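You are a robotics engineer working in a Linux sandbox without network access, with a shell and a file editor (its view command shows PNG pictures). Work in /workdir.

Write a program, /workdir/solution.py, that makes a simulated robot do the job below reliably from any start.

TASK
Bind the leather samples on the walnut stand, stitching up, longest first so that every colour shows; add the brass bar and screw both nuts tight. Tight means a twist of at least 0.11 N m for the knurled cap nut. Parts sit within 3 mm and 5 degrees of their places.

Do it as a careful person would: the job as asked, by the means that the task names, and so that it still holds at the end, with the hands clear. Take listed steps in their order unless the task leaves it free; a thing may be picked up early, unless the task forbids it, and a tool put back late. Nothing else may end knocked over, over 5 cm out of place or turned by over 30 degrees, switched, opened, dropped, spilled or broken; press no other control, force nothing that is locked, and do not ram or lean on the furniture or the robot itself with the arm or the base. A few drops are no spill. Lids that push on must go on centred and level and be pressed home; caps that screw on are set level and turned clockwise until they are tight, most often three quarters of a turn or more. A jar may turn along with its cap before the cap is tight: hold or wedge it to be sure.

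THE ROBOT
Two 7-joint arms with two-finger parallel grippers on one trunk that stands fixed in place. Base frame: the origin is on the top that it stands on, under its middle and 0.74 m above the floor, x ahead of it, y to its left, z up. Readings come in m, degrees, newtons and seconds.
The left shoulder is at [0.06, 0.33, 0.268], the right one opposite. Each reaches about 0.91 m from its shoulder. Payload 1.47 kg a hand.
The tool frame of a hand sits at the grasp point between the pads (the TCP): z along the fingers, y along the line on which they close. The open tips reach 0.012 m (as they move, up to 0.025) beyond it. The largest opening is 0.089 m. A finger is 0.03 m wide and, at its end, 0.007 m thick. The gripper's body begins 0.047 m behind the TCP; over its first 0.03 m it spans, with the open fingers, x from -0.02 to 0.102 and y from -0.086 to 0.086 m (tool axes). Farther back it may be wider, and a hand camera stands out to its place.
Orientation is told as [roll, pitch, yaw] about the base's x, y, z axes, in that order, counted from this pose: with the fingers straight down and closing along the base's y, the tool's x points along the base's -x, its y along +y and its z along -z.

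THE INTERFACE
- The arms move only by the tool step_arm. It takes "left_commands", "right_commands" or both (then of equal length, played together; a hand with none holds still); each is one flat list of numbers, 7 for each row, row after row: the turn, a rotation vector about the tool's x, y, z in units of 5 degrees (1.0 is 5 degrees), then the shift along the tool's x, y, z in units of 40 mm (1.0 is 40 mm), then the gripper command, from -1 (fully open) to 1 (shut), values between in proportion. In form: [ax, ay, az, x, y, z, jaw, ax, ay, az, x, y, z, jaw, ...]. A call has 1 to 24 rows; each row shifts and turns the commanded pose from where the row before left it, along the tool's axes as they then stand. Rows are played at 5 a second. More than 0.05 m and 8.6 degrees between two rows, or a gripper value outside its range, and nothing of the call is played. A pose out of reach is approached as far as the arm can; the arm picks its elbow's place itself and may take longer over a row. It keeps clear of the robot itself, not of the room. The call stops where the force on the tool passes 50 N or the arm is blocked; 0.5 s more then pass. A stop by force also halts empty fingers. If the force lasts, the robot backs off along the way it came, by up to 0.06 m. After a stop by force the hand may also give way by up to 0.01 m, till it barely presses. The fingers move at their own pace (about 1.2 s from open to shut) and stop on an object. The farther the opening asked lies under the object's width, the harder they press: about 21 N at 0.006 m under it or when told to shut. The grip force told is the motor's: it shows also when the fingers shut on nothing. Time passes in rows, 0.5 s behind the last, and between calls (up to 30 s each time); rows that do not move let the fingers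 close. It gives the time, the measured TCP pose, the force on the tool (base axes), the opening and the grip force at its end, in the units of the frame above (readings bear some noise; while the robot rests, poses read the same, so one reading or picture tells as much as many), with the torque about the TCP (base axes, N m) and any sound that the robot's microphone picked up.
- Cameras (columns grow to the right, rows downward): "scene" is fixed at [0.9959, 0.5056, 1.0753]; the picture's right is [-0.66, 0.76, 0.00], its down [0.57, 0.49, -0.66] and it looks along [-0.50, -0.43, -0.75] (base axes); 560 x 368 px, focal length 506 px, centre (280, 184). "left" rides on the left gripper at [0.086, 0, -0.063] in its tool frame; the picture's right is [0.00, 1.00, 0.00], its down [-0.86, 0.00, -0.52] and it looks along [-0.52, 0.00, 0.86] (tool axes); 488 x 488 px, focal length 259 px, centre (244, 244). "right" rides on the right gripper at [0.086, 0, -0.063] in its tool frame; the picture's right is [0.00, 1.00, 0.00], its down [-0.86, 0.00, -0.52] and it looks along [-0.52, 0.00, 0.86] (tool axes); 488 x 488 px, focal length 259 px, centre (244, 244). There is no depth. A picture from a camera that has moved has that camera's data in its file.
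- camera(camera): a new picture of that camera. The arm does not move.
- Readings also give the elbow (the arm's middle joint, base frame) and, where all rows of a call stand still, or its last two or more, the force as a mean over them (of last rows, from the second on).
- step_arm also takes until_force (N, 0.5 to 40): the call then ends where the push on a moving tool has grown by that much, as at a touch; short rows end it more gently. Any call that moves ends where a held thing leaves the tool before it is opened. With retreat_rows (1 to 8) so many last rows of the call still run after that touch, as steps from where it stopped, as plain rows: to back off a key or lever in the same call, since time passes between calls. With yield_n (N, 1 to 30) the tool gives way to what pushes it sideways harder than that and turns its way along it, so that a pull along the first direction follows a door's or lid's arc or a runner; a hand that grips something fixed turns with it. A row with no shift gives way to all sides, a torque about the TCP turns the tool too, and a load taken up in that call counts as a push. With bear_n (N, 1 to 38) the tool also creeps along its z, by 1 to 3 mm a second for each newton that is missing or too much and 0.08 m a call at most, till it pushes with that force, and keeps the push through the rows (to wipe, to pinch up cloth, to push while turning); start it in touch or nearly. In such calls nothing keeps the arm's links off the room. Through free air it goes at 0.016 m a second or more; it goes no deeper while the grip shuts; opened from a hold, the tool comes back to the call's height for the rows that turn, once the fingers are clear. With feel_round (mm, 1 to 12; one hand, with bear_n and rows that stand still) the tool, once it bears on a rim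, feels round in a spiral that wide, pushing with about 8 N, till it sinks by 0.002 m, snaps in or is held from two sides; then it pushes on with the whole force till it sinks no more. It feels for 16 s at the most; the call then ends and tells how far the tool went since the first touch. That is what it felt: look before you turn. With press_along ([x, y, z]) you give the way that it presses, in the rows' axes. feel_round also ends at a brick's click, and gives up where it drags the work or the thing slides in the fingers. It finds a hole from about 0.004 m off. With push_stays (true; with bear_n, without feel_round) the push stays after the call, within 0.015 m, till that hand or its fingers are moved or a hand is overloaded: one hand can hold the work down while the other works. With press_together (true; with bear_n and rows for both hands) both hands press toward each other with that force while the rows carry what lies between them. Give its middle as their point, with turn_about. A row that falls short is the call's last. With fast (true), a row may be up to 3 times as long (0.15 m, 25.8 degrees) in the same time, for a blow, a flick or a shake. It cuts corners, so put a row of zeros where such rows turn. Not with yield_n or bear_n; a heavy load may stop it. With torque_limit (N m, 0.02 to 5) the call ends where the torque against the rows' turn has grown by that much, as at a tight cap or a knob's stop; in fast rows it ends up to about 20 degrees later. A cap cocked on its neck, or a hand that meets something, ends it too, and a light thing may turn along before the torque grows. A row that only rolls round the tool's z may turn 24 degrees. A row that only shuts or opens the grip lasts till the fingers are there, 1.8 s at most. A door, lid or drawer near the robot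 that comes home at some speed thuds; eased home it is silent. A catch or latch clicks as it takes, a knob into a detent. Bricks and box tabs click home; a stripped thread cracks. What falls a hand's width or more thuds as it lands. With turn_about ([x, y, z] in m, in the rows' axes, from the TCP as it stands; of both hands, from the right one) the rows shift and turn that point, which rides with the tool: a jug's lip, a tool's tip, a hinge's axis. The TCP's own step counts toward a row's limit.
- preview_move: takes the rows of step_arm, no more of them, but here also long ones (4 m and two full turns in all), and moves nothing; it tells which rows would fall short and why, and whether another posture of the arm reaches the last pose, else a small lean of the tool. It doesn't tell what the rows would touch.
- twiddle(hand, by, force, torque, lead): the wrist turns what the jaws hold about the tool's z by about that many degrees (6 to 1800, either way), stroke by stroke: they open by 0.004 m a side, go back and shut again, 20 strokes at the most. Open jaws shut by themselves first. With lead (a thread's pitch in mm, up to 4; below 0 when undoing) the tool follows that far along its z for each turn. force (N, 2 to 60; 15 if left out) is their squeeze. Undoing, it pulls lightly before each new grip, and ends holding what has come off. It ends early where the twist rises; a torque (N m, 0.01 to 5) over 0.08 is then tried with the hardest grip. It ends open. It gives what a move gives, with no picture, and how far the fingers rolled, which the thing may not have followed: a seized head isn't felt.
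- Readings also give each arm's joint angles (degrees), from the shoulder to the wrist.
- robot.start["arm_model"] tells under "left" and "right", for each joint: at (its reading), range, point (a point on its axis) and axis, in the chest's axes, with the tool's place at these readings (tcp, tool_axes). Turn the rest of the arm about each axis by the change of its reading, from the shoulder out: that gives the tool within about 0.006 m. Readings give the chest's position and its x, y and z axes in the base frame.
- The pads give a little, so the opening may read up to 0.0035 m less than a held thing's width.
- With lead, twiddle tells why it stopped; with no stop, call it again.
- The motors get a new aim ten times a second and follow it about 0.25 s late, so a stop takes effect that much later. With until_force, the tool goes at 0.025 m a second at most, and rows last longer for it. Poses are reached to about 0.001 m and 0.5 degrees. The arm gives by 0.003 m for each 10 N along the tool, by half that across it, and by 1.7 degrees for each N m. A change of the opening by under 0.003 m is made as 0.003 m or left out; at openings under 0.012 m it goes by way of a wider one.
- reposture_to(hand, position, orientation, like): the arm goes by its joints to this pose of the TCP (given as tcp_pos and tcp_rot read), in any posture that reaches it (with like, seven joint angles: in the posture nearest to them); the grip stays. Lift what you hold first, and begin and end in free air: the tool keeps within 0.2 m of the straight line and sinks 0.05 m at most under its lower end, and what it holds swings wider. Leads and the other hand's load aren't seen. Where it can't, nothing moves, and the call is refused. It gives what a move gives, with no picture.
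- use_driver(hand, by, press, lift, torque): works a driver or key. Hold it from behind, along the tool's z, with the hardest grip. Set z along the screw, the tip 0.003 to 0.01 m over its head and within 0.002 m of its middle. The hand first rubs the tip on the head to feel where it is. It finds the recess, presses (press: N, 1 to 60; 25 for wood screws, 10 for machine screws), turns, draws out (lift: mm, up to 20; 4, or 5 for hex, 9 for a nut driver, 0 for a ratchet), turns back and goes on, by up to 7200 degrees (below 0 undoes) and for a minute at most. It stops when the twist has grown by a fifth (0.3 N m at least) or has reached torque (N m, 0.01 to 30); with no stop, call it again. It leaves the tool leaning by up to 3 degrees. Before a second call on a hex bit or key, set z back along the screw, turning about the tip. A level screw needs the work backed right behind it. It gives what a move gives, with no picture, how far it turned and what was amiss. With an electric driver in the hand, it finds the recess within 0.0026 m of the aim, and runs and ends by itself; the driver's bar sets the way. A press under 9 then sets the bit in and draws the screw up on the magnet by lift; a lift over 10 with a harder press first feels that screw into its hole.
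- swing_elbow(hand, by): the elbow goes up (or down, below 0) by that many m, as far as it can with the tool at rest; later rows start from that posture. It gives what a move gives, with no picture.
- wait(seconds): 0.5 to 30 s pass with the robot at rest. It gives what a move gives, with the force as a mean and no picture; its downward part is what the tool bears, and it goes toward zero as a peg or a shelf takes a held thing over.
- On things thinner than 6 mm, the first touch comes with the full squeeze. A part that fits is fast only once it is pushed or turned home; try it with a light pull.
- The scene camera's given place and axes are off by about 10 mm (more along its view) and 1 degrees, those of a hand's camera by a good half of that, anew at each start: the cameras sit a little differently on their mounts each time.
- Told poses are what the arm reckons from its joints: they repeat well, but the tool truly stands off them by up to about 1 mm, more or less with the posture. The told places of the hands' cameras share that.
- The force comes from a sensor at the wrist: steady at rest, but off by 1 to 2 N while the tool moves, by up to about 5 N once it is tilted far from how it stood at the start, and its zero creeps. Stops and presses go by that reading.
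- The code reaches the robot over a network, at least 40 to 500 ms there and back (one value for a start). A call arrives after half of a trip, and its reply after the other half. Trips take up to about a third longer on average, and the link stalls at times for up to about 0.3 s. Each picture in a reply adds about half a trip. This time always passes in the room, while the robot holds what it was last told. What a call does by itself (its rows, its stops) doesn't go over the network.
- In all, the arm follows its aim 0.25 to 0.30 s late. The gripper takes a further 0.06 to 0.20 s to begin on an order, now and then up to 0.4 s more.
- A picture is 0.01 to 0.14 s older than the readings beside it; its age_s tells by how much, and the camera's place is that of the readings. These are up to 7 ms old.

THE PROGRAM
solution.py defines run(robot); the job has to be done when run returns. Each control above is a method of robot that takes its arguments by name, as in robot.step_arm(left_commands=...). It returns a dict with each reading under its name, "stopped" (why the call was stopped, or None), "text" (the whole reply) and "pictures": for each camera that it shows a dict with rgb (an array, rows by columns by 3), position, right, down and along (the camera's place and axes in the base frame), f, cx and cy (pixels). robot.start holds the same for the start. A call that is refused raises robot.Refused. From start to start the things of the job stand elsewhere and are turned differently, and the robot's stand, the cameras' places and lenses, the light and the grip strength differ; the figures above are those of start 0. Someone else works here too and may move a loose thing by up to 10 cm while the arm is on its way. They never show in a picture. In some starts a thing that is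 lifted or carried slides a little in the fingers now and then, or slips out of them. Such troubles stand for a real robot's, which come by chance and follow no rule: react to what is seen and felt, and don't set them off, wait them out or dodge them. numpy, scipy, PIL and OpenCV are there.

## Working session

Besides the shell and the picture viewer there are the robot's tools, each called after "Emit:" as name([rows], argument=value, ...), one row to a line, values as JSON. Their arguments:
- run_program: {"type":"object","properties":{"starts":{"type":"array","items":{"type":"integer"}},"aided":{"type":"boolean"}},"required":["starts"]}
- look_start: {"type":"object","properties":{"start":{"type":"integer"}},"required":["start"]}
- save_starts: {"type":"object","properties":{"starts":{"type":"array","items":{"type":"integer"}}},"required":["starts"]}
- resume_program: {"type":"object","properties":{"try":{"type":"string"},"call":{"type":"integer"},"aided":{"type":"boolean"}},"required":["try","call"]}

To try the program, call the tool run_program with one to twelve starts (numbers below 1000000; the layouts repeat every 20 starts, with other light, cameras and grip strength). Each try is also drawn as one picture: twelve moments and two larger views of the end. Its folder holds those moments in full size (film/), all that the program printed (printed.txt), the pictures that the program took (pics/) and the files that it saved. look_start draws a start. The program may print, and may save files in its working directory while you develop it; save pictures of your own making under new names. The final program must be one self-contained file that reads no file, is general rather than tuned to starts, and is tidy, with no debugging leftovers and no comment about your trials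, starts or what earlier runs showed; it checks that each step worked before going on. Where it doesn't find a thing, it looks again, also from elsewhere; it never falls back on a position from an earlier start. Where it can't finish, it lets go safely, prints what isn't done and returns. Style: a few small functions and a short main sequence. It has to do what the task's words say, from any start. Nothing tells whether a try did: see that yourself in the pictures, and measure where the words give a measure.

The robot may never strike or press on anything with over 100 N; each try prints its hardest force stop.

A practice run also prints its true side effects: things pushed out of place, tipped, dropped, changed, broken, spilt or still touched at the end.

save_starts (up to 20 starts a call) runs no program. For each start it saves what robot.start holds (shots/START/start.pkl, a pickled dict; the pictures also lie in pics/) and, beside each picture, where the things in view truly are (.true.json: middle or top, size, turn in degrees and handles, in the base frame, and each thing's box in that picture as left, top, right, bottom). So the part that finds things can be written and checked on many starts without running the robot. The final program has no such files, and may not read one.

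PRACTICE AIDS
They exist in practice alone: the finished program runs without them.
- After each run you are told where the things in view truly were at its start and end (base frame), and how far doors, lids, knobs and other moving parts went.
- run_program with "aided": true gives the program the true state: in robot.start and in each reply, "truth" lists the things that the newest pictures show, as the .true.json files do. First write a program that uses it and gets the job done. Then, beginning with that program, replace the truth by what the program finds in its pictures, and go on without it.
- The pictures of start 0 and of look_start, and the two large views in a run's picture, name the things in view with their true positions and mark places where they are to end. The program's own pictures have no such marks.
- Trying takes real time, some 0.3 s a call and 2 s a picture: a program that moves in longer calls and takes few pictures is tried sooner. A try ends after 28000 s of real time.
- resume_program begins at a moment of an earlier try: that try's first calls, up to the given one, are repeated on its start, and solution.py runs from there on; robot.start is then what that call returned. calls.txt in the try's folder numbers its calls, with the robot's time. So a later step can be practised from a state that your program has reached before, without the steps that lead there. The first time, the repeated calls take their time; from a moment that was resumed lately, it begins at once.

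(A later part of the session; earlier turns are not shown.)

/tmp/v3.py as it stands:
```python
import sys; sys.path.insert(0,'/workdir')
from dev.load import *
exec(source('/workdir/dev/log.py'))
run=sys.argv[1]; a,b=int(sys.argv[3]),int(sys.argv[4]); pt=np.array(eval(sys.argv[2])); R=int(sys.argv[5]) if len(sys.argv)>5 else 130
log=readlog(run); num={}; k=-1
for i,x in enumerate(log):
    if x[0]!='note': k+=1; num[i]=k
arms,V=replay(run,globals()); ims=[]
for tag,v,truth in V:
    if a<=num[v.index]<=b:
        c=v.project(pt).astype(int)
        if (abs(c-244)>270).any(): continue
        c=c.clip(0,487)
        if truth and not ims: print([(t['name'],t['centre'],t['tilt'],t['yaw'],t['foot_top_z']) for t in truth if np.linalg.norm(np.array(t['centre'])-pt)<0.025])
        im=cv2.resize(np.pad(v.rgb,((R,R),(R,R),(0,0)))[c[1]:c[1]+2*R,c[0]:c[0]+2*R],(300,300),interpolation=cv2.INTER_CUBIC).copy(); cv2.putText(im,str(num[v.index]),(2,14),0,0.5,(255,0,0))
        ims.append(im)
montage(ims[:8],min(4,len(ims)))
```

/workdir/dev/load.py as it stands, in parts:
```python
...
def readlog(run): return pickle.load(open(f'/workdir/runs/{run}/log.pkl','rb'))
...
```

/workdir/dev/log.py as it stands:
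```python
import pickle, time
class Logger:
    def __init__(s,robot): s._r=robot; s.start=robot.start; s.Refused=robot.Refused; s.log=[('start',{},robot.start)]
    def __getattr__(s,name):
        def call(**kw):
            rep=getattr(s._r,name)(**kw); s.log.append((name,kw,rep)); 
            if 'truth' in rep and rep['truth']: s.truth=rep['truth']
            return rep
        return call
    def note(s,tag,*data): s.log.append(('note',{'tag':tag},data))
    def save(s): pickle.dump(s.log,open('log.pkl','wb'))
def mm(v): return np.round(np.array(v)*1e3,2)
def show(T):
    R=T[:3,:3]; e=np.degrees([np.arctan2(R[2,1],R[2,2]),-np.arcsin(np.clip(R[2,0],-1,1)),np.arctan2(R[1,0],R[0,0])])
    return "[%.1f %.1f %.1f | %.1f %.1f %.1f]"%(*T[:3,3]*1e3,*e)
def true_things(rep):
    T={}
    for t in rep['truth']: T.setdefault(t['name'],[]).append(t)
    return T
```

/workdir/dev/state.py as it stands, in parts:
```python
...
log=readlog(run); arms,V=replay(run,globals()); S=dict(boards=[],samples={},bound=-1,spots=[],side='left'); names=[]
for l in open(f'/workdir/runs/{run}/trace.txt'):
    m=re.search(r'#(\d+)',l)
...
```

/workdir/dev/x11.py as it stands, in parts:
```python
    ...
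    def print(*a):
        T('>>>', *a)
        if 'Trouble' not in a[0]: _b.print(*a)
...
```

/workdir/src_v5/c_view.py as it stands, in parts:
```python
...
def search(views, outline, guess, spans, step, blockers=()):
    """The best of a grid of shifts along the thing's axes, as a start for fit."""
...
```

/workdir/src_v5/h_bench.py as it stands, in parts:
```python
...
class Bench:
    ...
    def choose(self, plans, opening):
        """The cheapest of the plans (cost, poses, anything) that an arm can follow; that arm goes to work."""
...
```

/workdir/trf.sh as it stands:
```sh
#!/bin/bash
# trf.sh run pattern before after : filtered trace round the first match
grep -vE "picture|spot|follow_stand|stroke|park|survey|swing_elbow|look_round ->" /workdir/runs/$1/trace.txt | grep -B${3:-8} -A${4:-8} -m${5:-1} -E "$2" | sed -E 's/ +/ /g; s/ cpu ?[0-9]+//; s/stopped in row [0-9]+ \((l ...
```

Emit:
run_program(starts=[60,69,72,73,75,64,61,66], aided=true)

```text
start 60: the program ran to its end; ended at 1921 s after 1117 calls; force stops 0; side effects: none; picture: runs/039_start60/film.png
truly, at the start (base frame, m): walnut sample stand middle [0.293, 0.058, 0.044], turned 94.0 degrees; black leather sample middle [0.254, 0.242, 0.019], turned 91.0 degrees; red leather sample middle [0.253, -0.066, 0.019], turned 86.0 degrees; blue leather sample middle [0.235, -0.229, 0.019], turned 86.0 degrees; brown leather sample middle [0.238, 0.16, 0.019], turned 91.0 degrees; green leather sample middle [0.23, -0.146, 0.019], turned 86.0 degrees; orange leather sample middle [0.394, -0.159, 0.019], turned 86.0 degrees; grey leather sample middle [0.401, 0.162, 0.019], turned 91.0 degrees; yellow leather sample middle [0.397, -0.241, 0.019], turned 86.0 degrees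; pink leather sample middle [0.414, -0.078, 0.019], turned 86.0 degrees; cream leather sample middle [0.414, 0.244, 0.019], turned 91.0 degrees; brass binding bar middle [0.095, 0.075, 0.004], turned 69.0 degrees; knurled cap nut middle [0.445, 0.375, 0.009], turned 2.0 degrees; knurled cap nut middle [0.389, 0.367, 0.009], turned 173.0 degrees; sample board middle [0.322, 0.243, 0.008], turned 91.0 degrees; short divider middle [0.391, -0.328, 0.025], turned -180.0 degrees
truly, at the end (base frame, m): walnut sample stand middle [0.293, 0.058, 0.044], turned 94.0 degrees; black leather sample middle [0.29, 0.056, 0.021], turned 93.0 degrees; red leather sample middle [0.286, 0.056, 0.026], turned 93.0 degrees; blue leather sample middle [0.279, 0.057, 0.031], turned 94.0 degrees; brown leather sample middle [0.274, 0.057, 0.036], turned 94.0 degrees; green leather sample middle [0.269, 0.057, 0.041], turned 94.0 degrees; orange leather sample middle [0.263, 0.056, 0.046], turned 94.0 degrees; grey leather sample middle [0.257, 0.055, 0.051], turned 94.0 degrees; yellow leather sample middle [0.3, -0.06, 0.011], turned -93.0 degrees; pink leather sample middle [0.414, -0.099, 0.019], turned 88.0 degrees; cream leather sample middle [0.414, 0.244, 0.019], turned 91.0 degrees; brass binding bar middle [0.095, 0.075, 0.004], turned 69.0 degrees; knurled cap nut middle [0.445, 0.375, 0.009], turned 2.0 degrees; knurled cap nut middle [0.389, 0.367, 0.009], turned 173.0 degrees; long divider middle [0.416, -0.62, 0.025], turned 90.0 degrees; long divider stand middle [0.416, -0.62, 0.009], turned 90.0 degrees
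Not done: sample 8, sample 9, sample 10, the bar, the first nut, the second nut

start 69: the program ran to its end; ended at 1718 s after 1134 calls; force stops 0; side effects: none; picture: runs/039_start69/film.png
truly, at the start (base frame, m): walnut sample stand middle [0.312, 0.046, 0.044], turned 91.0 degrees; black leather sample middle [0.228, 0.245, 0.019], turned 90.0 degrees; red leather sample middle [0.177, -0.076, 0.019], turned 92.0 degrees; blue leather sample middle [0.178, -0.24, 0.019], turned 92.0 degrees; brown leather sample middle [0.211, 0.163, 0.019], turned 90.0 degrees; green leather sample middle [0.164, -0.158, 0.019], turned 92.0 degrees; orange leather sample middle [0.328, -0.152, 0.019], turned 92.0 degrees; grey leather sample middle [0.375, 0.163, 0.019], turned 90.0 degrees; yellow leather sample middle [0.34, -0.234, 0.019], turned 92.0 degrees; pink leather sample middle [0.339, -0.07, 0.019], turned 92.0 degrees; cream leather sample middle [0.388, 0.245, 0.019], turned 90.0 degrees; brass binding bar middle [0.174, 0.363, 0.011], turned 168.0 degrees; knurled cap nut middle [0.47, 0.244, 0.007], turned -68.0 degrees; knurled cap nut middle [0.48, 0.2, 0.007], turned -19.0 degrees; short divider middle [0.391, -0.328, 0.025], turned -180.0 degrees; short divider middle [0.391, -0.37, 0.025], turned -180.0 degrees
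truly, at the end (base frame, m): walnut sample stand middle [0.312, 0.046, 0.044], turned 91.0 degrees; black leather sample middle [0.309, 0.046, 0.022], turned 91.0 degrees; red leather sample middle [0.303, 0.046, 0.027], turned 91.0 degrees; blue leather sample middle [0.299, 0.046, 0.032], turned 91.0 degrees; brown leather sample middle [0.293, 0.046, 0.037], turned 91.0 degrees; green leather sample middle [0.287, 0.046, 0.042], turned 91.0 degrees; orange leather sample middle [0.365, -0.055, 0.01], turned 83.0 degrees; grey leather sample middle [0.375, 0.163, 0.019], turned 90.0 degrees; yellow leather sample middle [0.339, -0.273, 0.019], turned 83.0 degrees; pink leather sample middle [0.359, -0.078, 0.011], turned 83.0 degrees; cream leather sample middle [0.389, 0.245, 0.019], turned 90.0 degrees; brass binding bar middle [0.174, 0.364, 0.011], turned 168.0 degrees; knurled cap nut middle [0.47, 0.244, 0.007], turned -68.0 degrees; knurled cap nut middle [0.48, 0.2, 0.007], turned -19.0 degrees; long divider middle [0.416, -0.62, 0.025], turned 90.0 degrees; letter n type middle [0.287, 0.577, 0.02], turned 90.0 degrees
Not done: sample 6, sample 7, sample 8, sample 9, sample 10, the bar, the first nut, the second nut

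start 72: the program ran to its end; ended at 1255 s after 815 calls; force stops 0; side effects: none; picture: runs/039_start72/film.png
truly, at the start (base frame, m): walnut sample stand middle [0.314, 0.044, 0.044], turned 90.0 degrees; black leather sample middle [0.228, 0.245, 0.019], turned 90.0 degrees; red leather sample middle [0.248, -0.075, 0.019], turned 85.0 degrees; blue leather sample middle [0.23, -0.238, 0.019], turned 85.0 degrees; brown leather sample middle [0.212, 0.163, 0.019], turned 90.0 degrees; green leather sample middle [0.225, -0.156, 0.019], turned 85.0 degrees; orange leather sample middle [0.389, -0.169, 0.019], turned 85.0 degrees; grey leather sample middle [0.375, 0.163, 0.019], turned 90.0 degrees; yellow leather sample middle [0.392, -0.251, 0.019], turned 85.0 degrees; pink leather sample middle [0.409, -0.088, 0.019], turned 85.0 degrees; cream leather sample middle [0.389, 0.245, 0.019], turned 90.0 degrees; brass binding bar middle [0.25, 0.385, 0.008], turned 92.0 degrees; knurled cap nut middle [0.165, 0.028, 0.007], turned -68.0 degrees; knurled cap nut middle [0.442, 0.051, 0.007], turned 50.0 degrees; red dauber middle [0.281, -0.33, 0.058], turned 90.0 degrees; short divider middle [0.391, -0.328, 0.025], turned -180.0 degrees
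truly, at the end (base frame, m): walnut sample stand middle [0.314, 0.044, 0.044], turned 91.0 degrees; black leather sample middle [0.31, 0.045, 0.022], turned 91.0 degrees; red leather sample middle [0.457, -0.012, 0.012], turned 104.0 degrees; blue leather sample middle [0.23, -0.239, 0.019], turned 85.0 degrees; brown leather sample middle [0.211, 0.163, 0.019], turned 90.0 degrees; green leather sample middle [0.225, -0.156, 0.019], turned 85.0 degrees; grey leather sample middle [0.375, 0.163, 0.019], turned 90.0 degrees; pink leather sample middle [0.409, -0.088, 0.019], turned 85.0 degrees; cream leather sample middle [0.388, 0.245, 0.019], turned 90.0 degrees; brass binding bar middle [0.25, 0.385, 0.008], turned 92.0 degrees; knurled cap nut middle [0.442, 0.051, 0.007], turned 50.0 degrees; long divider middle [0.416, -0.62, 0.025], turned 90.0 degrees; letter n type middle [0.287, 0.577, 0.02], turned 90.0 degrees; letter a type middle [0.287, 0.523, 0.02], turned 90.0 degrees; long divider stand middle [0.416, -0.62, 0.009], turned 90.0 degrees; walnut shoe-care box middle [0.27, -0.62, 0.022], turned 90.0 degrees
Not done: sample 2, sample 3, sample 4, sample 5, sample 6, sample 7, sample 8, sample 9, sample 10, the bar, the first nut, the second nut

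start 73: the program ran to its end; ended at 1833 s after 1150 calls; force stops 0; side effects: none; picture: runs/039_start73/film.png
truly, at the start (base frame, m): walnut sample stand middle [0.32, 0.062, 0.044], turned 86.0 degrees; black leather sample middle [0.228, 0.245, 0.019], turned 90.0 degrees; red leather sample middle [0.186, -0.054, 0.019], turned 88.0 degrees; blue leather sample middle [0.175, -0.218, 0.019], turned 88.0 degrees; brown leather sample middle [0.211, 0.163, 0.019], turned 90.0 degrees; green leather sample middle [0.166, -0.136, 0.019], turned 88.0 degrees; orange leather sample middle [0.331, -0.141, 0.019], turned 88.0 degrees; grey leather sample middle [0.375, 0.163, 0.019], turned 90.0 degrees; yellow leather sample middle [0.337, -0.224, 0.019], turned 88.0 degrees; pink leather sample middle [0.347, -0.06, 0.019], turned 88.0 degrees; cream leather sample middle [0.388, 0.245, 0.019], turned 90.0 degrees; brass binding bar middle [0.201, 0.327, 0.012], turned 90.0 degrees; knurled cap nut middle [0.334, 0.239, 0.015], turned 20.0 degrees; knurled cap nut middle [0.302, 0.374, 0.007], turned -174.0 degrees; short divider middle [0.391, -0.328, 0.025], turned -180.0 degrees; red dauber middle [0.281, -0.33, 0.058], turned 90.0 degrees
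truly, at the end (base frame, m): walnut sample stand middle [0.32, 0.062, 0.044], turned 86.0 degrees; black leather sample middle [0.317, 0.062, 0.022], turned 86.0 degrees; red leather sample middle [0.311, 0.062, 0.027], turned 86.0 degrees; blue leather sample middle [0.306, 0.062, 0.032], turned 85.0 degrees; brown leather sample middle [0.301, 0.061, 0.037], turned 84.0 degrees; green leather sample middle [0.295, 0.062, 0.042], turned 84.0 degrees; orange leather sample middle [0.29, 0.062, 0.047], turned 84.0 degrees; grey leather sample middle [0.365, 0.143, 0.008], turned 92.0 degrees; yellow leather sample middle [0.337, -0.224, 0.019], turned 88.0 degrees; pink leather sample middle [0.347, -0.06, 0.019], turned 88.0 degrees; cream leather sample middle [0.388, 0.27, 0.019], turned 94.0 degrees; brass binding bar middle [0.195, 0.34, 0.012], turned 94.0 degrees; knurled cap nut middle [0.334, 0.261, 0.015], turned 24.0 degrees; knurled cap nut middle [0.3, 0.389, 0.007], turned -176.0 degrees; long divider middle [0.416, -0.62, 0.025], turned 90.0 degrees; letter a type middle [0.287, 0.523, 0.02], turned 90.0 degrees
Not done: sample 7, sample 8, sample 9, sample 10, the bar, the first nut, the second nut

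start 75: the program ran to its end; ended at 2024 s after 1140 calls; force stops 0; side effects: none; picture: runs/039_start75/film.png
truly, at the start (base frame, m): walnut sample stand middle [0.263, 0.053, 0.044], turned 92.0 degrees; black leather sample middle [0.23, 0.24, 0.019], turned 93.0 degrees; red leather sample middle [0.15, -0.062, 0.019], turned 93.0 degrees; blue leather sample middle [0.153, -0.226, 0.019], turned 93.0 degrees; brown leather sample middle [0.217, 0.157, 0.019], turned 93.0 degrees; green leather sample middle [0.138, -0.145, 0.019], turned 93.0 degrees; orange leather sample middle [0.302, -0.136, 0.019], turned 93.0 degrees; grey leather sample middle [0.381, 0.165, 0.019], turned 93.0 degrees; yellow leather sample middle [0.316, -0.218, 0.019], turned 93.0 degrees; pink leather sample middle [0.312, -0.054, 0.019], turned 93.0 degrees; cream leather sample middle [0.39, 0.248, 0.019], turned 93.0 degrees; brass binding bar middle [0.458, 0.215, 0.011], turned -115.0 degrees; knurled cap nut middle [0.382, 0.317, 0.015], turned -114.0 degrees; knurled cap nut middle [0.446, 0.332, 0.015], turned 10.0 degrees; short divider middle [0.391, -0.328, 0.025], turned -180.0 degrees; short divider middle [0.391, -0.37, 0.025], turned -180.0 degrees
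truly, at the end (base frame, m): walnut sample stand middle [0.262, 0.054, 0.044], turned 91.0 degrees; black leather sample middle [0.259, 0.053, 0.022], turned 91.0 degrees; red leather sample middle [0.253, 0.054, 0.026], turned 91.0 degrees; blue leather sample middle [0.247, 0.055, 0.031], turned 91.0 degrees; brown leather sample middle [0.242, 0.055, 0.036], turned 91.0 degrees; green leather sample middle [0.237, 0.055, 0.041], turned 91.0 degrees; orange leather sample middle [0.231, 0.054, 0.046], turned 91.0 degrees; grey leather sample middle [0.226, 0.054, 0.051], turned 92.0 degrees; yellow leather sample middle [0.22, 0.054, 0.056], turned 91.0 degrees; pink leather sample middle [0.215, 0.054, 0.061], turned 91.0 degrees; cream leather sample middle [0.21, 0.053, 0.066], turned 91.0 degrees; brass binding bar middle [0.196, 0.053, 0.073], turned 91.0 degrees; knurled cap nut middle [0.197, 0.071, 0.084], turned 65.0 degrees; knurled cap nut middle [0.197, 0.035, 0.084], turned -46.0 degrees; long divider middle [0.416, -0.62, 0.025], turned 90.0 degrees; letter n type middle [0.287, 0.577, 0.02], turned 90.0 degrees
The samples are bound and both nuts are tight.

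start 64: the program ran to its end; ended at 2672 s after 1626 calls; force stops 1, the hardest at 63 N; side effects: none; picture: runs/039_start64/film.png
truly, at the start (base frame, m): walnut sample stand middle [0.231, 0.046, 0.044], turned 93.0 degrees; black leather sample middle [0.24, 0.234, 0.019], turned 91.0 degrees; red leather sample middle [0.185, -0.081, 0.019], turned 91.0 degrees; blue leather sample middle [0.184, -0.245, 0.019], turned 91.0 degrees; brown leather sample middle [0.224, 0.152, 0.019], turned 91.0 degrees; green leather sample middle [0.171, -0.163, 0.019], turned 91.0 degrees; orange leather sample middle [0.336, -0.159, 0.019], turned 91.0 degrees; grey leather sample middle [0.388, 0.153, 0.019], turned 91.0 degrees; yellow leather sample middle [0.347, -0.241, 0.019], turned 91.0 degrees; pink leather sample middle [0.347, -0.077, 0.019], turned 91.0 degrees; cream leather sample middle [0.401, 0.235, 0.019], turned 91.0 degrees; brass binding bar middle [0.453, 0.318, 0.012], turned 75.0 degrees; knurled cap nut middle [0.164, 0.325, 0.015], turned -30.0 degrees; knurled cap nut middle [0.328, 0.367, 0.007], turned 134.0 degrees; short divider middle [0.391, -0.328, 0.025], turned -180.0 degrees; short divider middle [0.391, -0.37, 0.025], turned -180.0 degrees
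truly, at the end (base frame, m): walnut sample stand middle [0.231, 0.046, 0.044], turned 93.0 degrees; black leather sample middle [0.229, 0.045, 0.022], turned 93.0 degrees; red leather sample middle [0.223, 0.046, 0.027], turned 93.0 degrees; blue leather sample middle [0.217, 0.045, 0.032], turned 92.0 degrees; brown leather sample middle [0.212, 0.045, 0.037], turned 92.0 degrees; green leather sample middle [0.202, -0.063, 0.009], turned 93.0 degrees; orange leather sample middle [0.343, -0.178, 0.019], turned 93.0 degrees; grey leather sample middle [0.388, 0.153, 0.019], turned 91.0 degrees; yellow leather sample middle [0.356, -0.259, 0.019], turned 93.0 degrees; pink leather sample middle [0.353, -0.096, 0.019], turned 93.0 degrees; cream leather sample middle [0.401, 0.235, 0.019], turned 91.0 degrees; brass binding bar middle [0.453, 0.318, 0.012], turned 75.0 degrees; knurled cap nut middle [0.164, 0.325, 0.015], turned -30.0 degrees; knurled cap nut middle [0.328, 0.367, 0.007], turned 134.0 degrees; long divider middle [0.416, -0.62, 0.025], turned 90.0 degrees; letter a type middle [0.287, 0.523, 0.02], turned 90.0 degrees
Not done: sample 5, sample 6, sample 7, sample 8, sample 9, sample 10, the bar, the first nut, the second nut

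start 61: the program ran to its end; ended at 2620 s after 1711 calls; force stops 0; side effects: none; picture: runs/039_start61/film.png
truly, at the start (base frame, m): walnut sample stand middle [0.311, 0.062, 0.044], turned 91.0 degrees; black leather sample middle [0.228, 0.245, 0.019], turned 90.0 degrees; red leather sample middle [0.237, -0.068, 0.019], turned 93.0 degrees; blue leather sample middle [0.24, -0.233, 0.019], turned 93.0 degrees; brown leather sample middle [0.211, 0.163, 0.019], turned 90.0 degrees; green leather sample middle [0.225, -0.151, 0.019], turned 93.0 degrees; orange leather sample middle [0.389, -0.143, 0.019], turned 93.0 degrees; grey leather sample middle [0.375, 0.163, 0.019], turned 90.0 degrees; yellow leather sample middle [0.402, -0.224, 0.019], turned 93.0 degrees; pink leather sample middle [0.398, -0.06, 0.019], turned 93.0 degrees; cream leather sample middle [0.388, 0.245, 0.019], turned 90.0 degrees; brass binding bar middle [0.295, 0.328, 0.012], turned -155.0 degrees; knurled cap nut middle [0.115, 0.224, 0.007], turned 176.0 degrees; knurled cap nut middle [0.162, 0.309, 0.015], turned -49.0 degrees; short divider middle [0.391, -0.328, 0.025], turned -180.0 degrees; short divider middle [0.391, -0.37, 0.025], turned -180.0 degrees
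truly, at the end (base frame, m): walnut sample stand middle [0.309, 0.063, 0.044], turned 91.0 degrees; black leather sample middle [0.307, 0.063, 0.022], turned 91.0 degrees; red leather sample middle [0.3, 0.063, 0.026], turned 91.0 degrees; blue leather sample middle [0.295, 0.063, 0.031], turned 91.0 degrees; brown leather sample middle [0.289, 0.062, 0.036], turned 91.0 degrees; green leather sample middle [0.285, 0.061, 0.041], turned 91.0 degrees; orange leather sample middle [0.279, 0.061, 0.046], turned 91.0 degrees; grey leather sample middle [0.274, 0.061, 0.051], turned 91.0 degrees; yellow leather sample middle [0.268, 0.062, 0.056], turned 92.0 degrees; pink leather sample middle [0.262, 0.062, 0.061], turned 91.0 degrees; cream leather sample middle [0.257, 0.062, 0.066], turned 91.0 degrees; brass binding bar middle [0.245, 0.061, 0.073], turned 91.0 degrees; knurled cap nut middle [0.244, 0.079, 0.084], turned 148.0 degrees; knurled cap nut middle [0.245, 0.043, 0.084], turned 100.0 degrees; long divider middle [0.416, -0.62, 0.025], turned 90.0 degrees; letter n type middle [0.287, 0.577, 0.02], turned 90.0 degrees
The samples are bound and both nuts are tight.

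start 66: the program ran to its end; ended at 2399 s after 1443 calls; force stops 0; side effects: none; picture: runs/039_start66/film.png
truly, at the start (base frame, m): walnut sample stand middle [0.23, 0.065, 0.044], turned 90.0 degrees; black leather sample middle [0.228, 0.245, 0.019], turned 90.0 degrees; red leather sample middle [0.242, -0.072, 0.019], turned 90.0 degrees; blue leather sample middle [0.237, -0.236, 0.019], turned 90.0 degrees; brown leather sample middle [0.211, 0.163, 0.019], turned 90.0 degrees; green leather sample middle [0.226, -0.154, 0.019], turned 90.0 degrees; orange leather sample middle [0.39, -0.154, 0.019], turned 90.0 degrees; grey leather sample middle [0.375, 0.163, 0.019], turned 90.0 degrees; yellow leather sample middle [0.399, -0.236, 0.019], turned 90.0 degrees; pink leather sample middle [0.404, -0.072, 0.019], turned 90.0 degrees; cream leather sample middle [0.388, 0.245, 0.019], turned 90.0 degrees; brass binding bar middle [0.467, 0.295, 0.004], turned 93.0 degrees; knurled cap nut middle [0.292, 0.371, 0.009], turned -5.0 degrees; knurled cap nut middle [0.249, 0.303, 0.015], turned 179.0 degrees; short divider middle [0.391, -0.328, 0.025], turned -180.0 degrees; short divider middle [0.391, -0.37, 0.025], turned -180.0 degrees
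truly, at the end (base frame, m): walnut sample stand middle [0.229, 0.066, 0.044], turned 89.0 degrees; black leather sample middle [0.227, 0.066, 0.021], turned 89.0 degrees; red leather sample middle [0.221, 0.065, 0.026], turned 89.0 degrees; blue leather sample middle [0.215, 0.066, 0.031], turned 89.0 degrees; brown leather sample middle [0.21, 0.066, 0.036], turned 90.0 degrees; green leather sample middle [0.205, 0.065, 0.041], turned 89.0 degrees; orange leather sample middle [0.198, 0.066, 0.046], turned 89.0 degrees; grey leather sample middle [0.194, 0.066, 0.051], turned 89.0 degrees; yellow leather sample middle [0.187, 0.066, 0.056], turned 89.0 degrees; pink leather sample middle [0.182, 0.067, 0.061], turned 90.0 degrees; cream leather sample middle [0.177, 0.067, 0.066], turned 90.0 degrees; brass binding bar middle [0.197, 0.068, 0.072], turned -89.0 degrees; knurled cap nut middle [0.164, 0.049, 0.084], turned -45.0 degrees; knurled cap nut middle [0.164, 0.085, 0.084], turned 179.0 degrees; long divider middle [0.416, -0.62, 0.025], turned 90.0 degrees; letter a type middle [0.287, 0.523, 0.02], turned 90.0 degrees
The samples are bound and both nuts are tight.
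```

```bash
cd /workdir; cat > dev/sum.py <<'EOF'
import sys,re,glob
for p in sorted(sum([glob.glob(f'/workdir/runs/{a}*/trace.txt') for a in sys.argv[1:]],[])):
    out=[]
    for l in open(p):
        m=re.search(r'#(\d+).*?\] (>>> Trouble: |STAGED |drag \. |put_down)([^@\[\n]*)',l)
        if m:
            t=(m.group(2).replace('>>> Trouble: ','').replace(' . ',' ')+m.group(3)).strip(' .').replace('sample ','s').replace('the ','').replace('something is in way of fingers at','BLOCKED').replace(' out of fingers','')
            if out and out[-1][1]==t: out[-1][2]+=1
            else: out.append([m.group(1),t,1])
    print(p.split('/')[-2],'; '.join(f'{a} {t}'+(f' x{n}' if n>1 else '') for a,t,n in out),'\n')
EOF
python dev/sum.py 039
```

```text
039_start60 138 STAGED s3; 140 s3 slipped; 319 STAGED s7; 321 s7 slipped; 418 STAGED s8; 420 s8 slipped; 469 drag s8 x2; 533 s8 is out of reach; 602 s8 is not to be seen; 659 s8 is not where it was x2; 810 drag s8; 810 s8 is out of reach; 888 s8 is not to be seen x4 

039_start61 137 STAGED s3; 139 s3 slipped x2; 339 STAGED s5; 341 s5 slipped; 430 STAGED s6; 432 s6 slipped; 595 STAGED s9; 597 s9 slipped; 645 drag s9 x2; 812 STAGED bar; 814 bar slipped; 911 drag bar; 911 bar is out of reach; 1033 drag bar; 1033 bar is out of reach; 1188 put_down; 1225 first nut slipped; 1320 put_down x2; 1515 BLOCKED second nut 

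039_start64 136 put_down; 186 STAGED s4; 188 s4 slipped; 275 STAGED s5; 277 s5 slipped; 325 drag s5 x6; 575 s5 does not come to lie well; 624 drag s5 x5; 847 s5 does not come to lie well; 908 s5 is not where it was; 957 drag s5 x2; 1056 fingers did not close on s5; 1116 drag s5 x2; 1208 s5 is not where it was; 1257 drag s5; 1344 s5 is not to be seen; 1411 fingers did not close on s5; 1460 drag s5; 1533 right arm did not get through; 1619 s5 is not where it was 

039_start66 267 STAGED s6; 269 s6 slipped; 359 STAGED s7; 361 s7 slipped; 410 drag s7; 501 STAGED s8; 503 s8 slipped; 553 drag s8 x4; 771 put_down; 888 STAGED bar; 890 bar slipped; 973 put_down; 976 STAGED first nut; 978 first nut slipped; 1037 put_down; 1235 post is not where it seemed; 1237 put_down 

039_start69 76 STAGED s1; 78 s1 slipped; 130 drag s1; 236 put_down; 346 STAGED s6; 348 s6 slipped; 396 drag s6 x2; 497 s6 is not to be seen x6; 917 drag s6; 980 s6 is not to be seen; 1060 s6 is not where it was; 1126 s6 is not to be seen 

039_start72 107 STAGED s2; 109 s2 slipped; 158 drag s2; 222 s2 is not to be seen; 305 s2 is not where it was; 376 s2 is not to be seen; 448 right elbow is too near wall x3; 652 s2 is not to be seen; 732 s2 is not where it was; 808 s2 is not to be seen 

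039_start73 78 STAGED s1; 80 s1 slipped; 194 put_down; 243 STAGED s4; 245 s4 slipped; 330 drag s4; 450 STAGED s6; 452 s6 slipped; 539 STAGED s7; 541 s7 slipped; 589 drag s7 x4; 771 s7 is not to be seen x6; 1138 left elbow is too near wall x3 

039_start75 80 STAGED s1; 82 s1 slipped; 197 put_down; 307 STAGED s6; 309 s6 slipped; 367 put_down; 450 STAGED s8; 452 s8 slipped; 567 STAGED s10; 569 s10 slipped; 862 STAGED second nut; 864 second nut slipped; 926 drag second nut; 988 put_down 
```

```bash
cd /workdir; cat > dev/hist.py <<'EOF'
"""hist.py RUN word a b: true poses of a thing (when they change) interleaved with key trace lines"""
import sys,re; sys.path.insert(0,'/workdir')
from dev.load import *
run,word,a,b=sys.argv[1],sys.argv[2],int(sys.argv[3]),int(sys.argv[4]); pat=sys.argv[5] if len(sys.argv)>5 else 'locate|>>>|choose.*\\] \\[|stopped|pick_up|put_down'
L=[x for x in readlog(run) if x[0]!='note']; ev=[]; last=None
for i,(n,kw,r) in enumerate(L):
    if a<=i<=b and n=='camera':
        now=[(np.round(np.array(t['centre'])*1e3).astype(int).tolist(),t['yaw'],t['tilt']) for t in r.get('truth') or [] if word in t['name']]
        if now and now!=last: ev.append((i,0,f'TRUE {now}')); last=now
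for k,l in enumerate(open(f'/workdir/runs/{run}/trace.txt')):
    m=re.search(r'#(\d+) cpu *\d+\] *(.*)',l)
    if m and a<=int(m.group(1))<=b and re.search(pat,l):
        t=re.sub(r'stopped in row \d+ \(\w+ hand\): |the force on the tool changed by[a-z ]*|\.\d(?=[ \]])| twist.*|-> None ','',m.group(2)); ev.append((int(m.group(1)),k+1,t[:150]))
for i,_,t in sorted(ev): print(i,t)
EOF
python dev/hist.py 039_start60 yellow 418 900; echo; python dev/hist.py 039_start69 orange 346 600; echo;  python dev/hist.py 039_start72 'red l' 107 460; echo; python dev/hist.py 039_start73 grey 539 850
```

```text
420 >>> Trouble: sample 8 slipped out of the fingers.
434 TRUE [([301, -34, 11], -94.0, 162)]
469 locate sample 8 @[277 -30 13 | -18 0 -4]
470 choose 745 -> left 0.19 [300 -32 37 | 180 0 175] [298 -62 37 | 180 0 175]
474 stopped left [300 -32 38 | 179 0 175] goal [300 -32 32 | 180 0 175]
486 TRUE [([300, -60, 11], -93.0, 161)]
533 locate sample 8 @[296 -314 25 | -60 17 -52]
533 >>> Trouble: sample 8 is out of reach.
602 >>> Trouble: sample 8 is not to be seen.
653 locate sample 8 @[277 -264 25 | 38 -62 46]
659 >>> Trouble: sample 8 is not where it was.
734 locate sample 8 @[381 33 63 | 0 -0 -85]
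735 choose 9 -> left 0.00 [383 10 78 | 180 0 94] [252 55 74 | 180 -0 -176]
740 >>> Trouble: sample 8 is not where it was.
810 locate sample 8 @[742 -97 -17 | 88 -57 -14]
810 >>> Trouble: sample 8 is out of reach.
888 >>> Trouble: sample 8 is not to be seen.

348 >>> Trouble: sample 6 slipped out of the fingers.
361 TRUE [([336, -13, 20], 91.0, 6)]
396 locate sample 6 @[301 -13 22 | 6 -0 1]
397 choose 698 -> left 0.25 [346 -12 47 | 180 0 -178] [348 -62 47 | 180 0 -178]
401 stopped left [348 -11 47 | -179 0 -178] goal [346 -12 42 | 180 0 -178]
414 TRUE [([340, -26, 10], 90.0, 16)]
438 locate sample 6 @[305 -24 12 | -15 -0 0]
439 choose 400 -> left 0.22 [340 -24 36 | 180 0 -134] [350 -62 36 | 180 0 -134]
443 stopped left [340 -24 39 | 179 -0 -135] goal [340 -24 31 | 180 0 -134]
456 TRUE [([355, -43, 9], 85.0, 15)]
497 >>> Trouble: sample 6 is not to be seen.
567 >>> Trouble: sample 6 is not to be seen.

109 >>> Trouble: sample 2 slipped out of the fingers.
123 TRUE [([294, -14, 15], 91.0, 28)]
158 locate sample 2 @[237 -15 16 | 28 0 0]
159 choose 294 -> left 2.99 [304 -14 41 | 180 0 -179] [494 -13 41 | 180 0 -179]
163 stopped left [304 -14 43 | 179 0 -179] goal [304 -14 36 | 180 0 -179]
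177 TRUE [([457, -12, 12], 104.0, 12)]
222 >>> Trouble: sample 2 is not to be seen.
295 locate sample 2 @[365 -366 -16 | 2 -21 83]
305 >>> Trouble: sample 2 is not where it was.
376 >>> Trouble: sample 2 is not to be seen.
448 >>> Trouble: the right elbow is too near the wall.

541 >>> Trouble: sample 7 slipped out of the fingers.
554 TRUE [([353, 107, 22], 87.0, 48)]
589 locate sample 7 @[323 110 24 | -46 -3 0]
590 choose 374 -> left 0.78 [362 90 68 | 180 0 -179] [375 138 68 | 180 0 -179]
594 stopped left [362 90 67 | 179 0 -179] goal [362 90 63 | 180 0 -179]
606 TRUE [([353, 107, 21], 89.0, 45)]
630 locate sample 7 @[323 110 25 | -43 -1 -0]
631 choose 582 -> left 0.78 [341 110 50 | 180 0 179] [354 158 50 | 180 0 179]
635 stopped left [341 109 51 | 179 0 180] goal [341 110 45 | 180 0 179]
647 TRUE [([354, 113, 17], 86.0, 33)]
671 locate sample 7 @[325 117 20 | -25 -2 -3]
672 choose 445 -> left 5.00 [345 108 46 | 180 0 -138] [365 112 46 | 180 0 -138]
676 stopped left [346 107 54 | -179 0 -138] goal [345 108 41 | 180 0 -138]
689 TRUE [([362, 127, 17], 86.0, 13)]
713 locate sample 7 @[333 129 19 | -13 0 -3]
714 choose 994 -> left 0.42 [362 127 43 | 180 0 -138] [354 166 43 | 180 0 -138]
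718 stopped left [361 127 46 | 179 0 -138] goal [362 127 38 | 180 0 -138]
730 TRUE [([365, 143, 8], 92.0, 12)]
771 >>> Trouble: sample 7 is not to be seen.
842 >>> Trouble: sample 7 is not to be seen.
```

```bash
cd /workdir; python /tmp/v3.py 039_start60 0.3,-0.06,0.011 486 533 110 >/dev/null; cp m.png /tmp/a1.png;  python /tmp/v3.py 039_start69 0.355,-0.043,0.009 456 500 110 >/dev/null; cp m.png /tmp/a2.png; python /tmp/v3.py 039_start72 0.457,-0.012,0.012 177 222 130 >/dev/null; cp m.png /tmp/a3.png; python /tmp/v3.py 039_start73 0.365,0.143,0.008 730 771 110 > /dev/null; cp m.png /tmp/a4.png; python - <<'EOF'
import cv2,numpy as np
ims=[cv2.imread(f'/tmp/a{k}.png') for k in (1,2,3,4)]
rows=[]
for im in ims:
    t=[im[r:r+300,c:c+300] for r in range(0,im.shape[0],300) for c in range(0,im.shape[1],300)]
    t=sorted(t,key=lambda x:-(x.sum(2)>0).mean())[:5]
    while len(t)<5: t.append(t[0]*0)
    rows.append(np.hstack(t))
cv2.imwrite('/workdir/m.png',cv2.resize(np.vstack(rows),None,fx=0.9,fy=0.9,interpolation=cv2.INTER_AREA))
EOF
```

```text
(no output)
```

View /workdir/m.png

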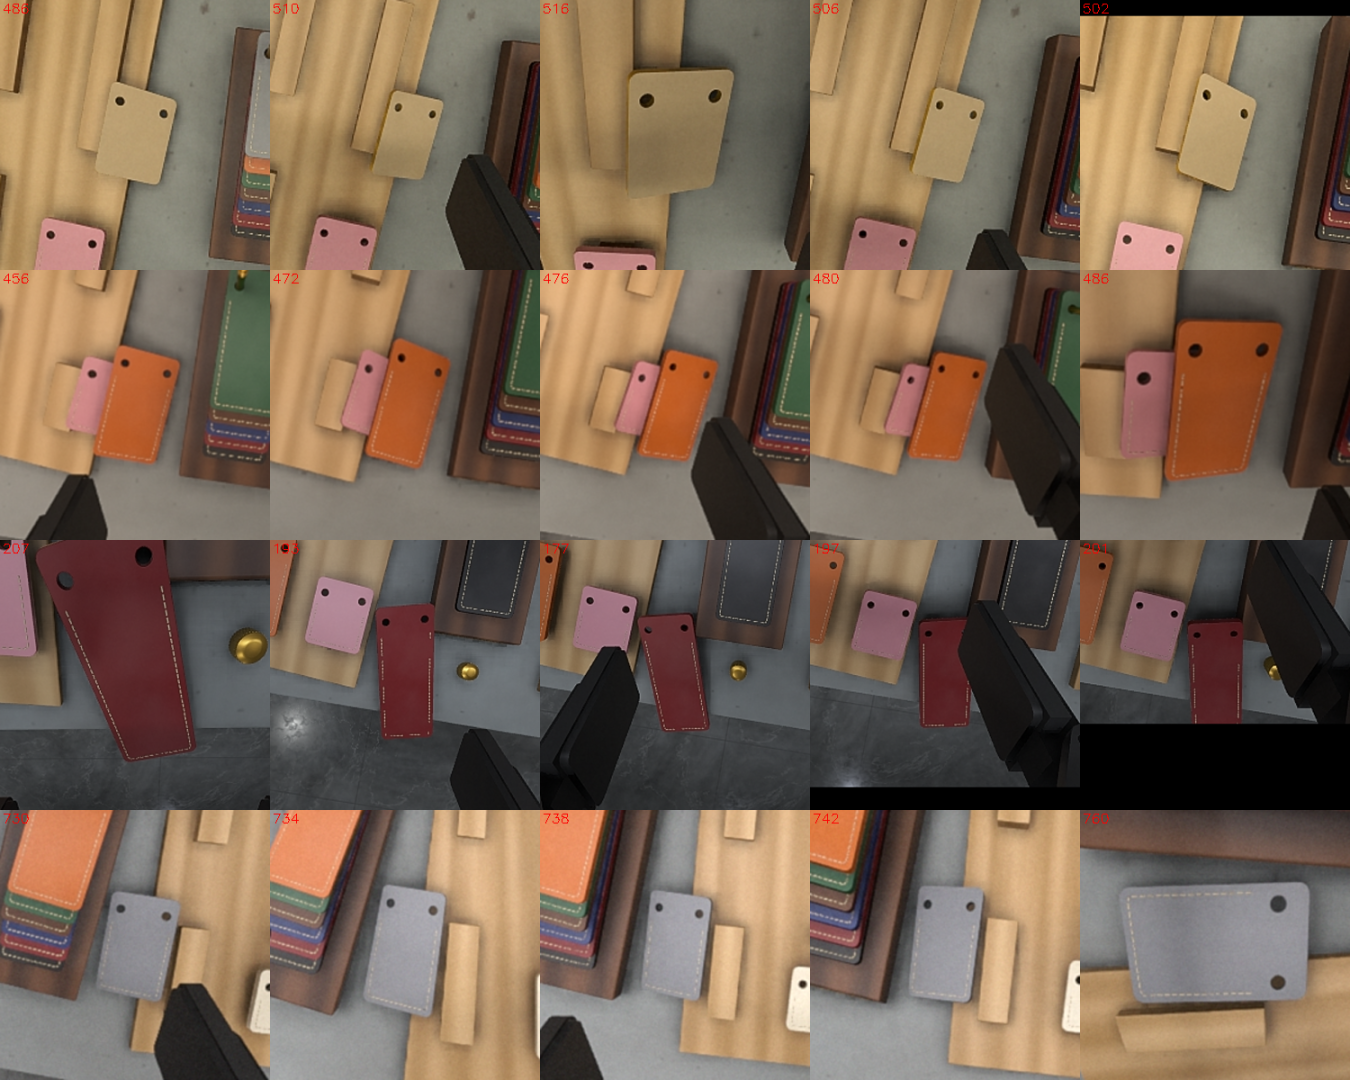

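```bash
cd /workdir; python dev/hist.py 039_start64 green 275 720 'locate|>>>|choose.*\] \[' | head -32; grep -m2 -B3 -A1 "passe\|over 50\|6[0-9] N\|6[0-9]\.[0-9] N" runs/039_start64/trace.txt | cut -c1-200; echo; python dev/hist.py 039_start66 bar 885 976 'locate|>>>|refit|shows_in|fit_bar|put_down|pick_up|fasten|bind|spot'; echo; ./trf.sh 039_start72 "elbow is too" 4 7 | cut -c1-150; grep -A14 -m1 -B3 "elbow is too" runs/039_start72/trace.txt | grep swing | cut -c1-150
```

```text
277 >>> Trouble: sample 5 slipped out of the fingers.
290 TRUE [([222, -37, 8], 91.0, 13)]
325 locate sample 5 @[182 -36 11 | -12 0 1]
326 choose 575 -> left 2.20 [211 -36 35 | 180 0 -178] [230 -40 35 | 180 0 -178]
342 TRUE [([241, -42, 9], 92.0, 15)]
366 locate sample 5 @[200 -42 12 | -14 0 1]
367 choose 450 -> left 2.16 [248 -33 36 | 180 0 -133] [268 -32 36 | 180 0 -133]
384 TRUE [([260, -41, 9], 92.0, 15)]
408 locate sample 5 @[220 -41 12 | -14 0 1]
409 choose 261 -> left 2.20 [267 -32 36 | 180 0 -133] [247 -32 36 | 180 0 -133]
426 TRUE [([241, -41, 9], 92.0, 14)]
450 locate sample 5 @[201 -41 11 | -14 0 1]
451 choose 451 -> left 2.16 [230 -40 36 | 180 0 -178] [250 -39 36 | 180 0 -178]
467 TRUE [([259, -40, 9], 92.0, 14)]
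491 locate sample 5 @[218 -40 11 | -13 0 1]
492 choose 299 -> left 2.20 [269 -39 36 | 180 0 -178] [249 -39 36 | 180 0 -178]
509 TRUE [([239, -40, 9], 91.0, 14)]
533 locate sample 5 @[199 -40 11 | -13 0 1]
534 choose 455 -> left 2.16 [228 -40 35 | 180 0 -178] [248 -39 35 | 180 0 -178]
551 TRUE [([260, -39, 9], 92.0, 13)]
575 >>> Trouble: sample 5 does not come to lie well.
624 locate sample 5 @[219 -39 11 | -12 0 1]
625 choose 262 -> left 4.20 [251 -31 35 | 180 0 -43] [231 -31 35 | 180 0 -43]
642 TRUE [([242, -40, 9], 92.0, 13)]
666 locate sample 5 @[201 -40 11 | -12 0 1]
667 choose 451 -> left 4.16 [252 -38 35 | 180 0 1] [272 -38 35 | 180 0 1]
685 TRUE [([260, -38, 8], 92.0, 12)]
709 locate sample 5 @[219 -38 10 | -11 0 1]
710 choose 373 -> left 2.22 [259 -37 35 | 180 0 -178] [249 -40 35 | 180 0 -178]
[2508.2 #1523 cpu  302]   choose 6 -> left NONE
[2508.2 #1523 cpu  303] park .
[2525.3 #1529 cpu  303]   choose 115 -> right 3.31 [212.5 -269.6 44.9 | 159.5 -56.7 130.0]
[2536.0 #1533 cpu  303]     stopped right stopped in row 4 (right hand): the force on the tool passed its limit  [214.4 -276.0 104.4 | 164.1 -55.3 126.3] goal [207.2 -271.8 74.3 | 159.5 -56.7 130.0] t
[2536.0 #1533 cpu  303] >>> Trouble: the right arm did not get through.

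885 pick_up -> True the bar
890 >>> Trouble: the bar slipped out of the fingers.
903 TRUE [([197, 67, 72], -89.0, 0)]
927 refit -> ([164 67 0 | 0 -0 -0], 0.843)
927 spot box [291 374 6 | 0 -0 86][9.66 7.69 9.  ]
927 spot box [248 306 14 | 0 -0 103][10.    8.27  9.  ]
927 spot box [247 57 55 | 0 -0 87][26.06  6.26  9.  ]
927 spot box [221 64 65 | 0 -0 88][26.45  6.02  9.  ]
927 spot box [198 67 75 | 0 -0 90][26  11.59  9.  ]
927 bind . the bar
933 refit -> ([162 67 75 | 0 -0 0], 0.433)
939 refit -> ([162 68 78 | 0 -0 0], 0.311)
939 shows_in_place -> True the bar
939 fasten . the first nut
958 locate the first nut @[291 363 7 | 0 90 90]
973 pick_up -> True the first nut
973 put_down .

[ 691.3 #432] look_round . [ 0.366 -0.366 -0.017] 0.140
[ 691.3 #433] choose 91 -> right 3.00 [426.4 -366.5 192.7 | 180.0 0 -0.0]
[ 701.1 #439] choose 47 -> right 3.00 [312.9 -396.9 192.7 | 180.0 0 -150.0]
[ 710.0 #445] choose 16 -> right 3.00 [365.6 -305.7 192.7 | 180.0 0 90.0]
[ 714.5 #448] >>> Trouble: the right elbow is too near the wall.
[ 714.5 #448] let_go .
[ 762.6 #483] refit -> ([249.2 44.1 0 | 0 0 0.4], 0.843)
[ 762.6 #483] refit -> ([179.0 -234.2 21.5 | 0 0 -4.3], 0.896)
[ 762.6 #483] refit -> ([166.4 163.3 21.1 | 0 0 -0.0], 0.917)
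[ 762.6 #483] refit -> ([185.5 -152.6 21.3 | 0 0 -4.5], 0.920)
[ 762.6 #483] refit -> ([355.0 -166.4 21.0 | 0 0 -4.6], 0.914)
[ 762.6 #483] refit -> ([346.4 163.0 20.9 | 0 0.0 -0.1], 0.892)
[ 714.5 #448 cpu   72]     use swing_elbow {'by': 0.1} -> None None [317.7 -390.3 192.3 | 180.0 0.2 -129.5] 88.9
```

```bash
cd /workdir; wc -l src/*.py; ls; ls dev; cat mk.sh
```

```text
  158 src/a_geom.py
   75 src/b_shapes.py
  121 src/c_view.py
  230 src/d_arm.py
  138 src/e_find.py
  106 src/f_brass.py
  139 src/g_parts.py
  209 src/h_bench.py
  387 src/i_job.py
 1563 total
dev
m.png
m2.png
mk.sh
pics
runs
shots
solution.py
src
src_v1
src_v2
src_v3
src_v4
src_v5
start0
tab.py
tr.sh
trf.sh
a_geom.py
b_shapes.py
base0.py
c_view.py
cal.pkl
calls.py
d_arm.py
dist.py
drops.py
e1.py
e2.py
e3.py
e4.py
e5.py
e6.py
e7.py
fing.py
geo.py
geo2.py
geo3.py
geo4.py
hist.py
iktest.py
kin.py
load.py
log.py
m_left.npy
m_right.npy
s1.py
s2.py
st.py
st_038_start60.py
st_038_start69.py
st_038_start72.py
state.py
stats.py
sum.py
surveys.py
trace.py
v0.py
x1.py
x10.py
x11.py
x2.py
x3.py
x4.py
x5.py
x6.py
x7.py
x8.py
x9.py
#!/bin/bash
# dev build: ./mk.sh [extra files]; final build: ./mk.sh final
cd /workdir
if [ "$1" = final ]; then cat src/*.py > solution.py; else cat src/*.py dev/log.py dev/trace.py "$@" > solution.py; fi
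python -c "import solution" && rm -f trace.txt
```

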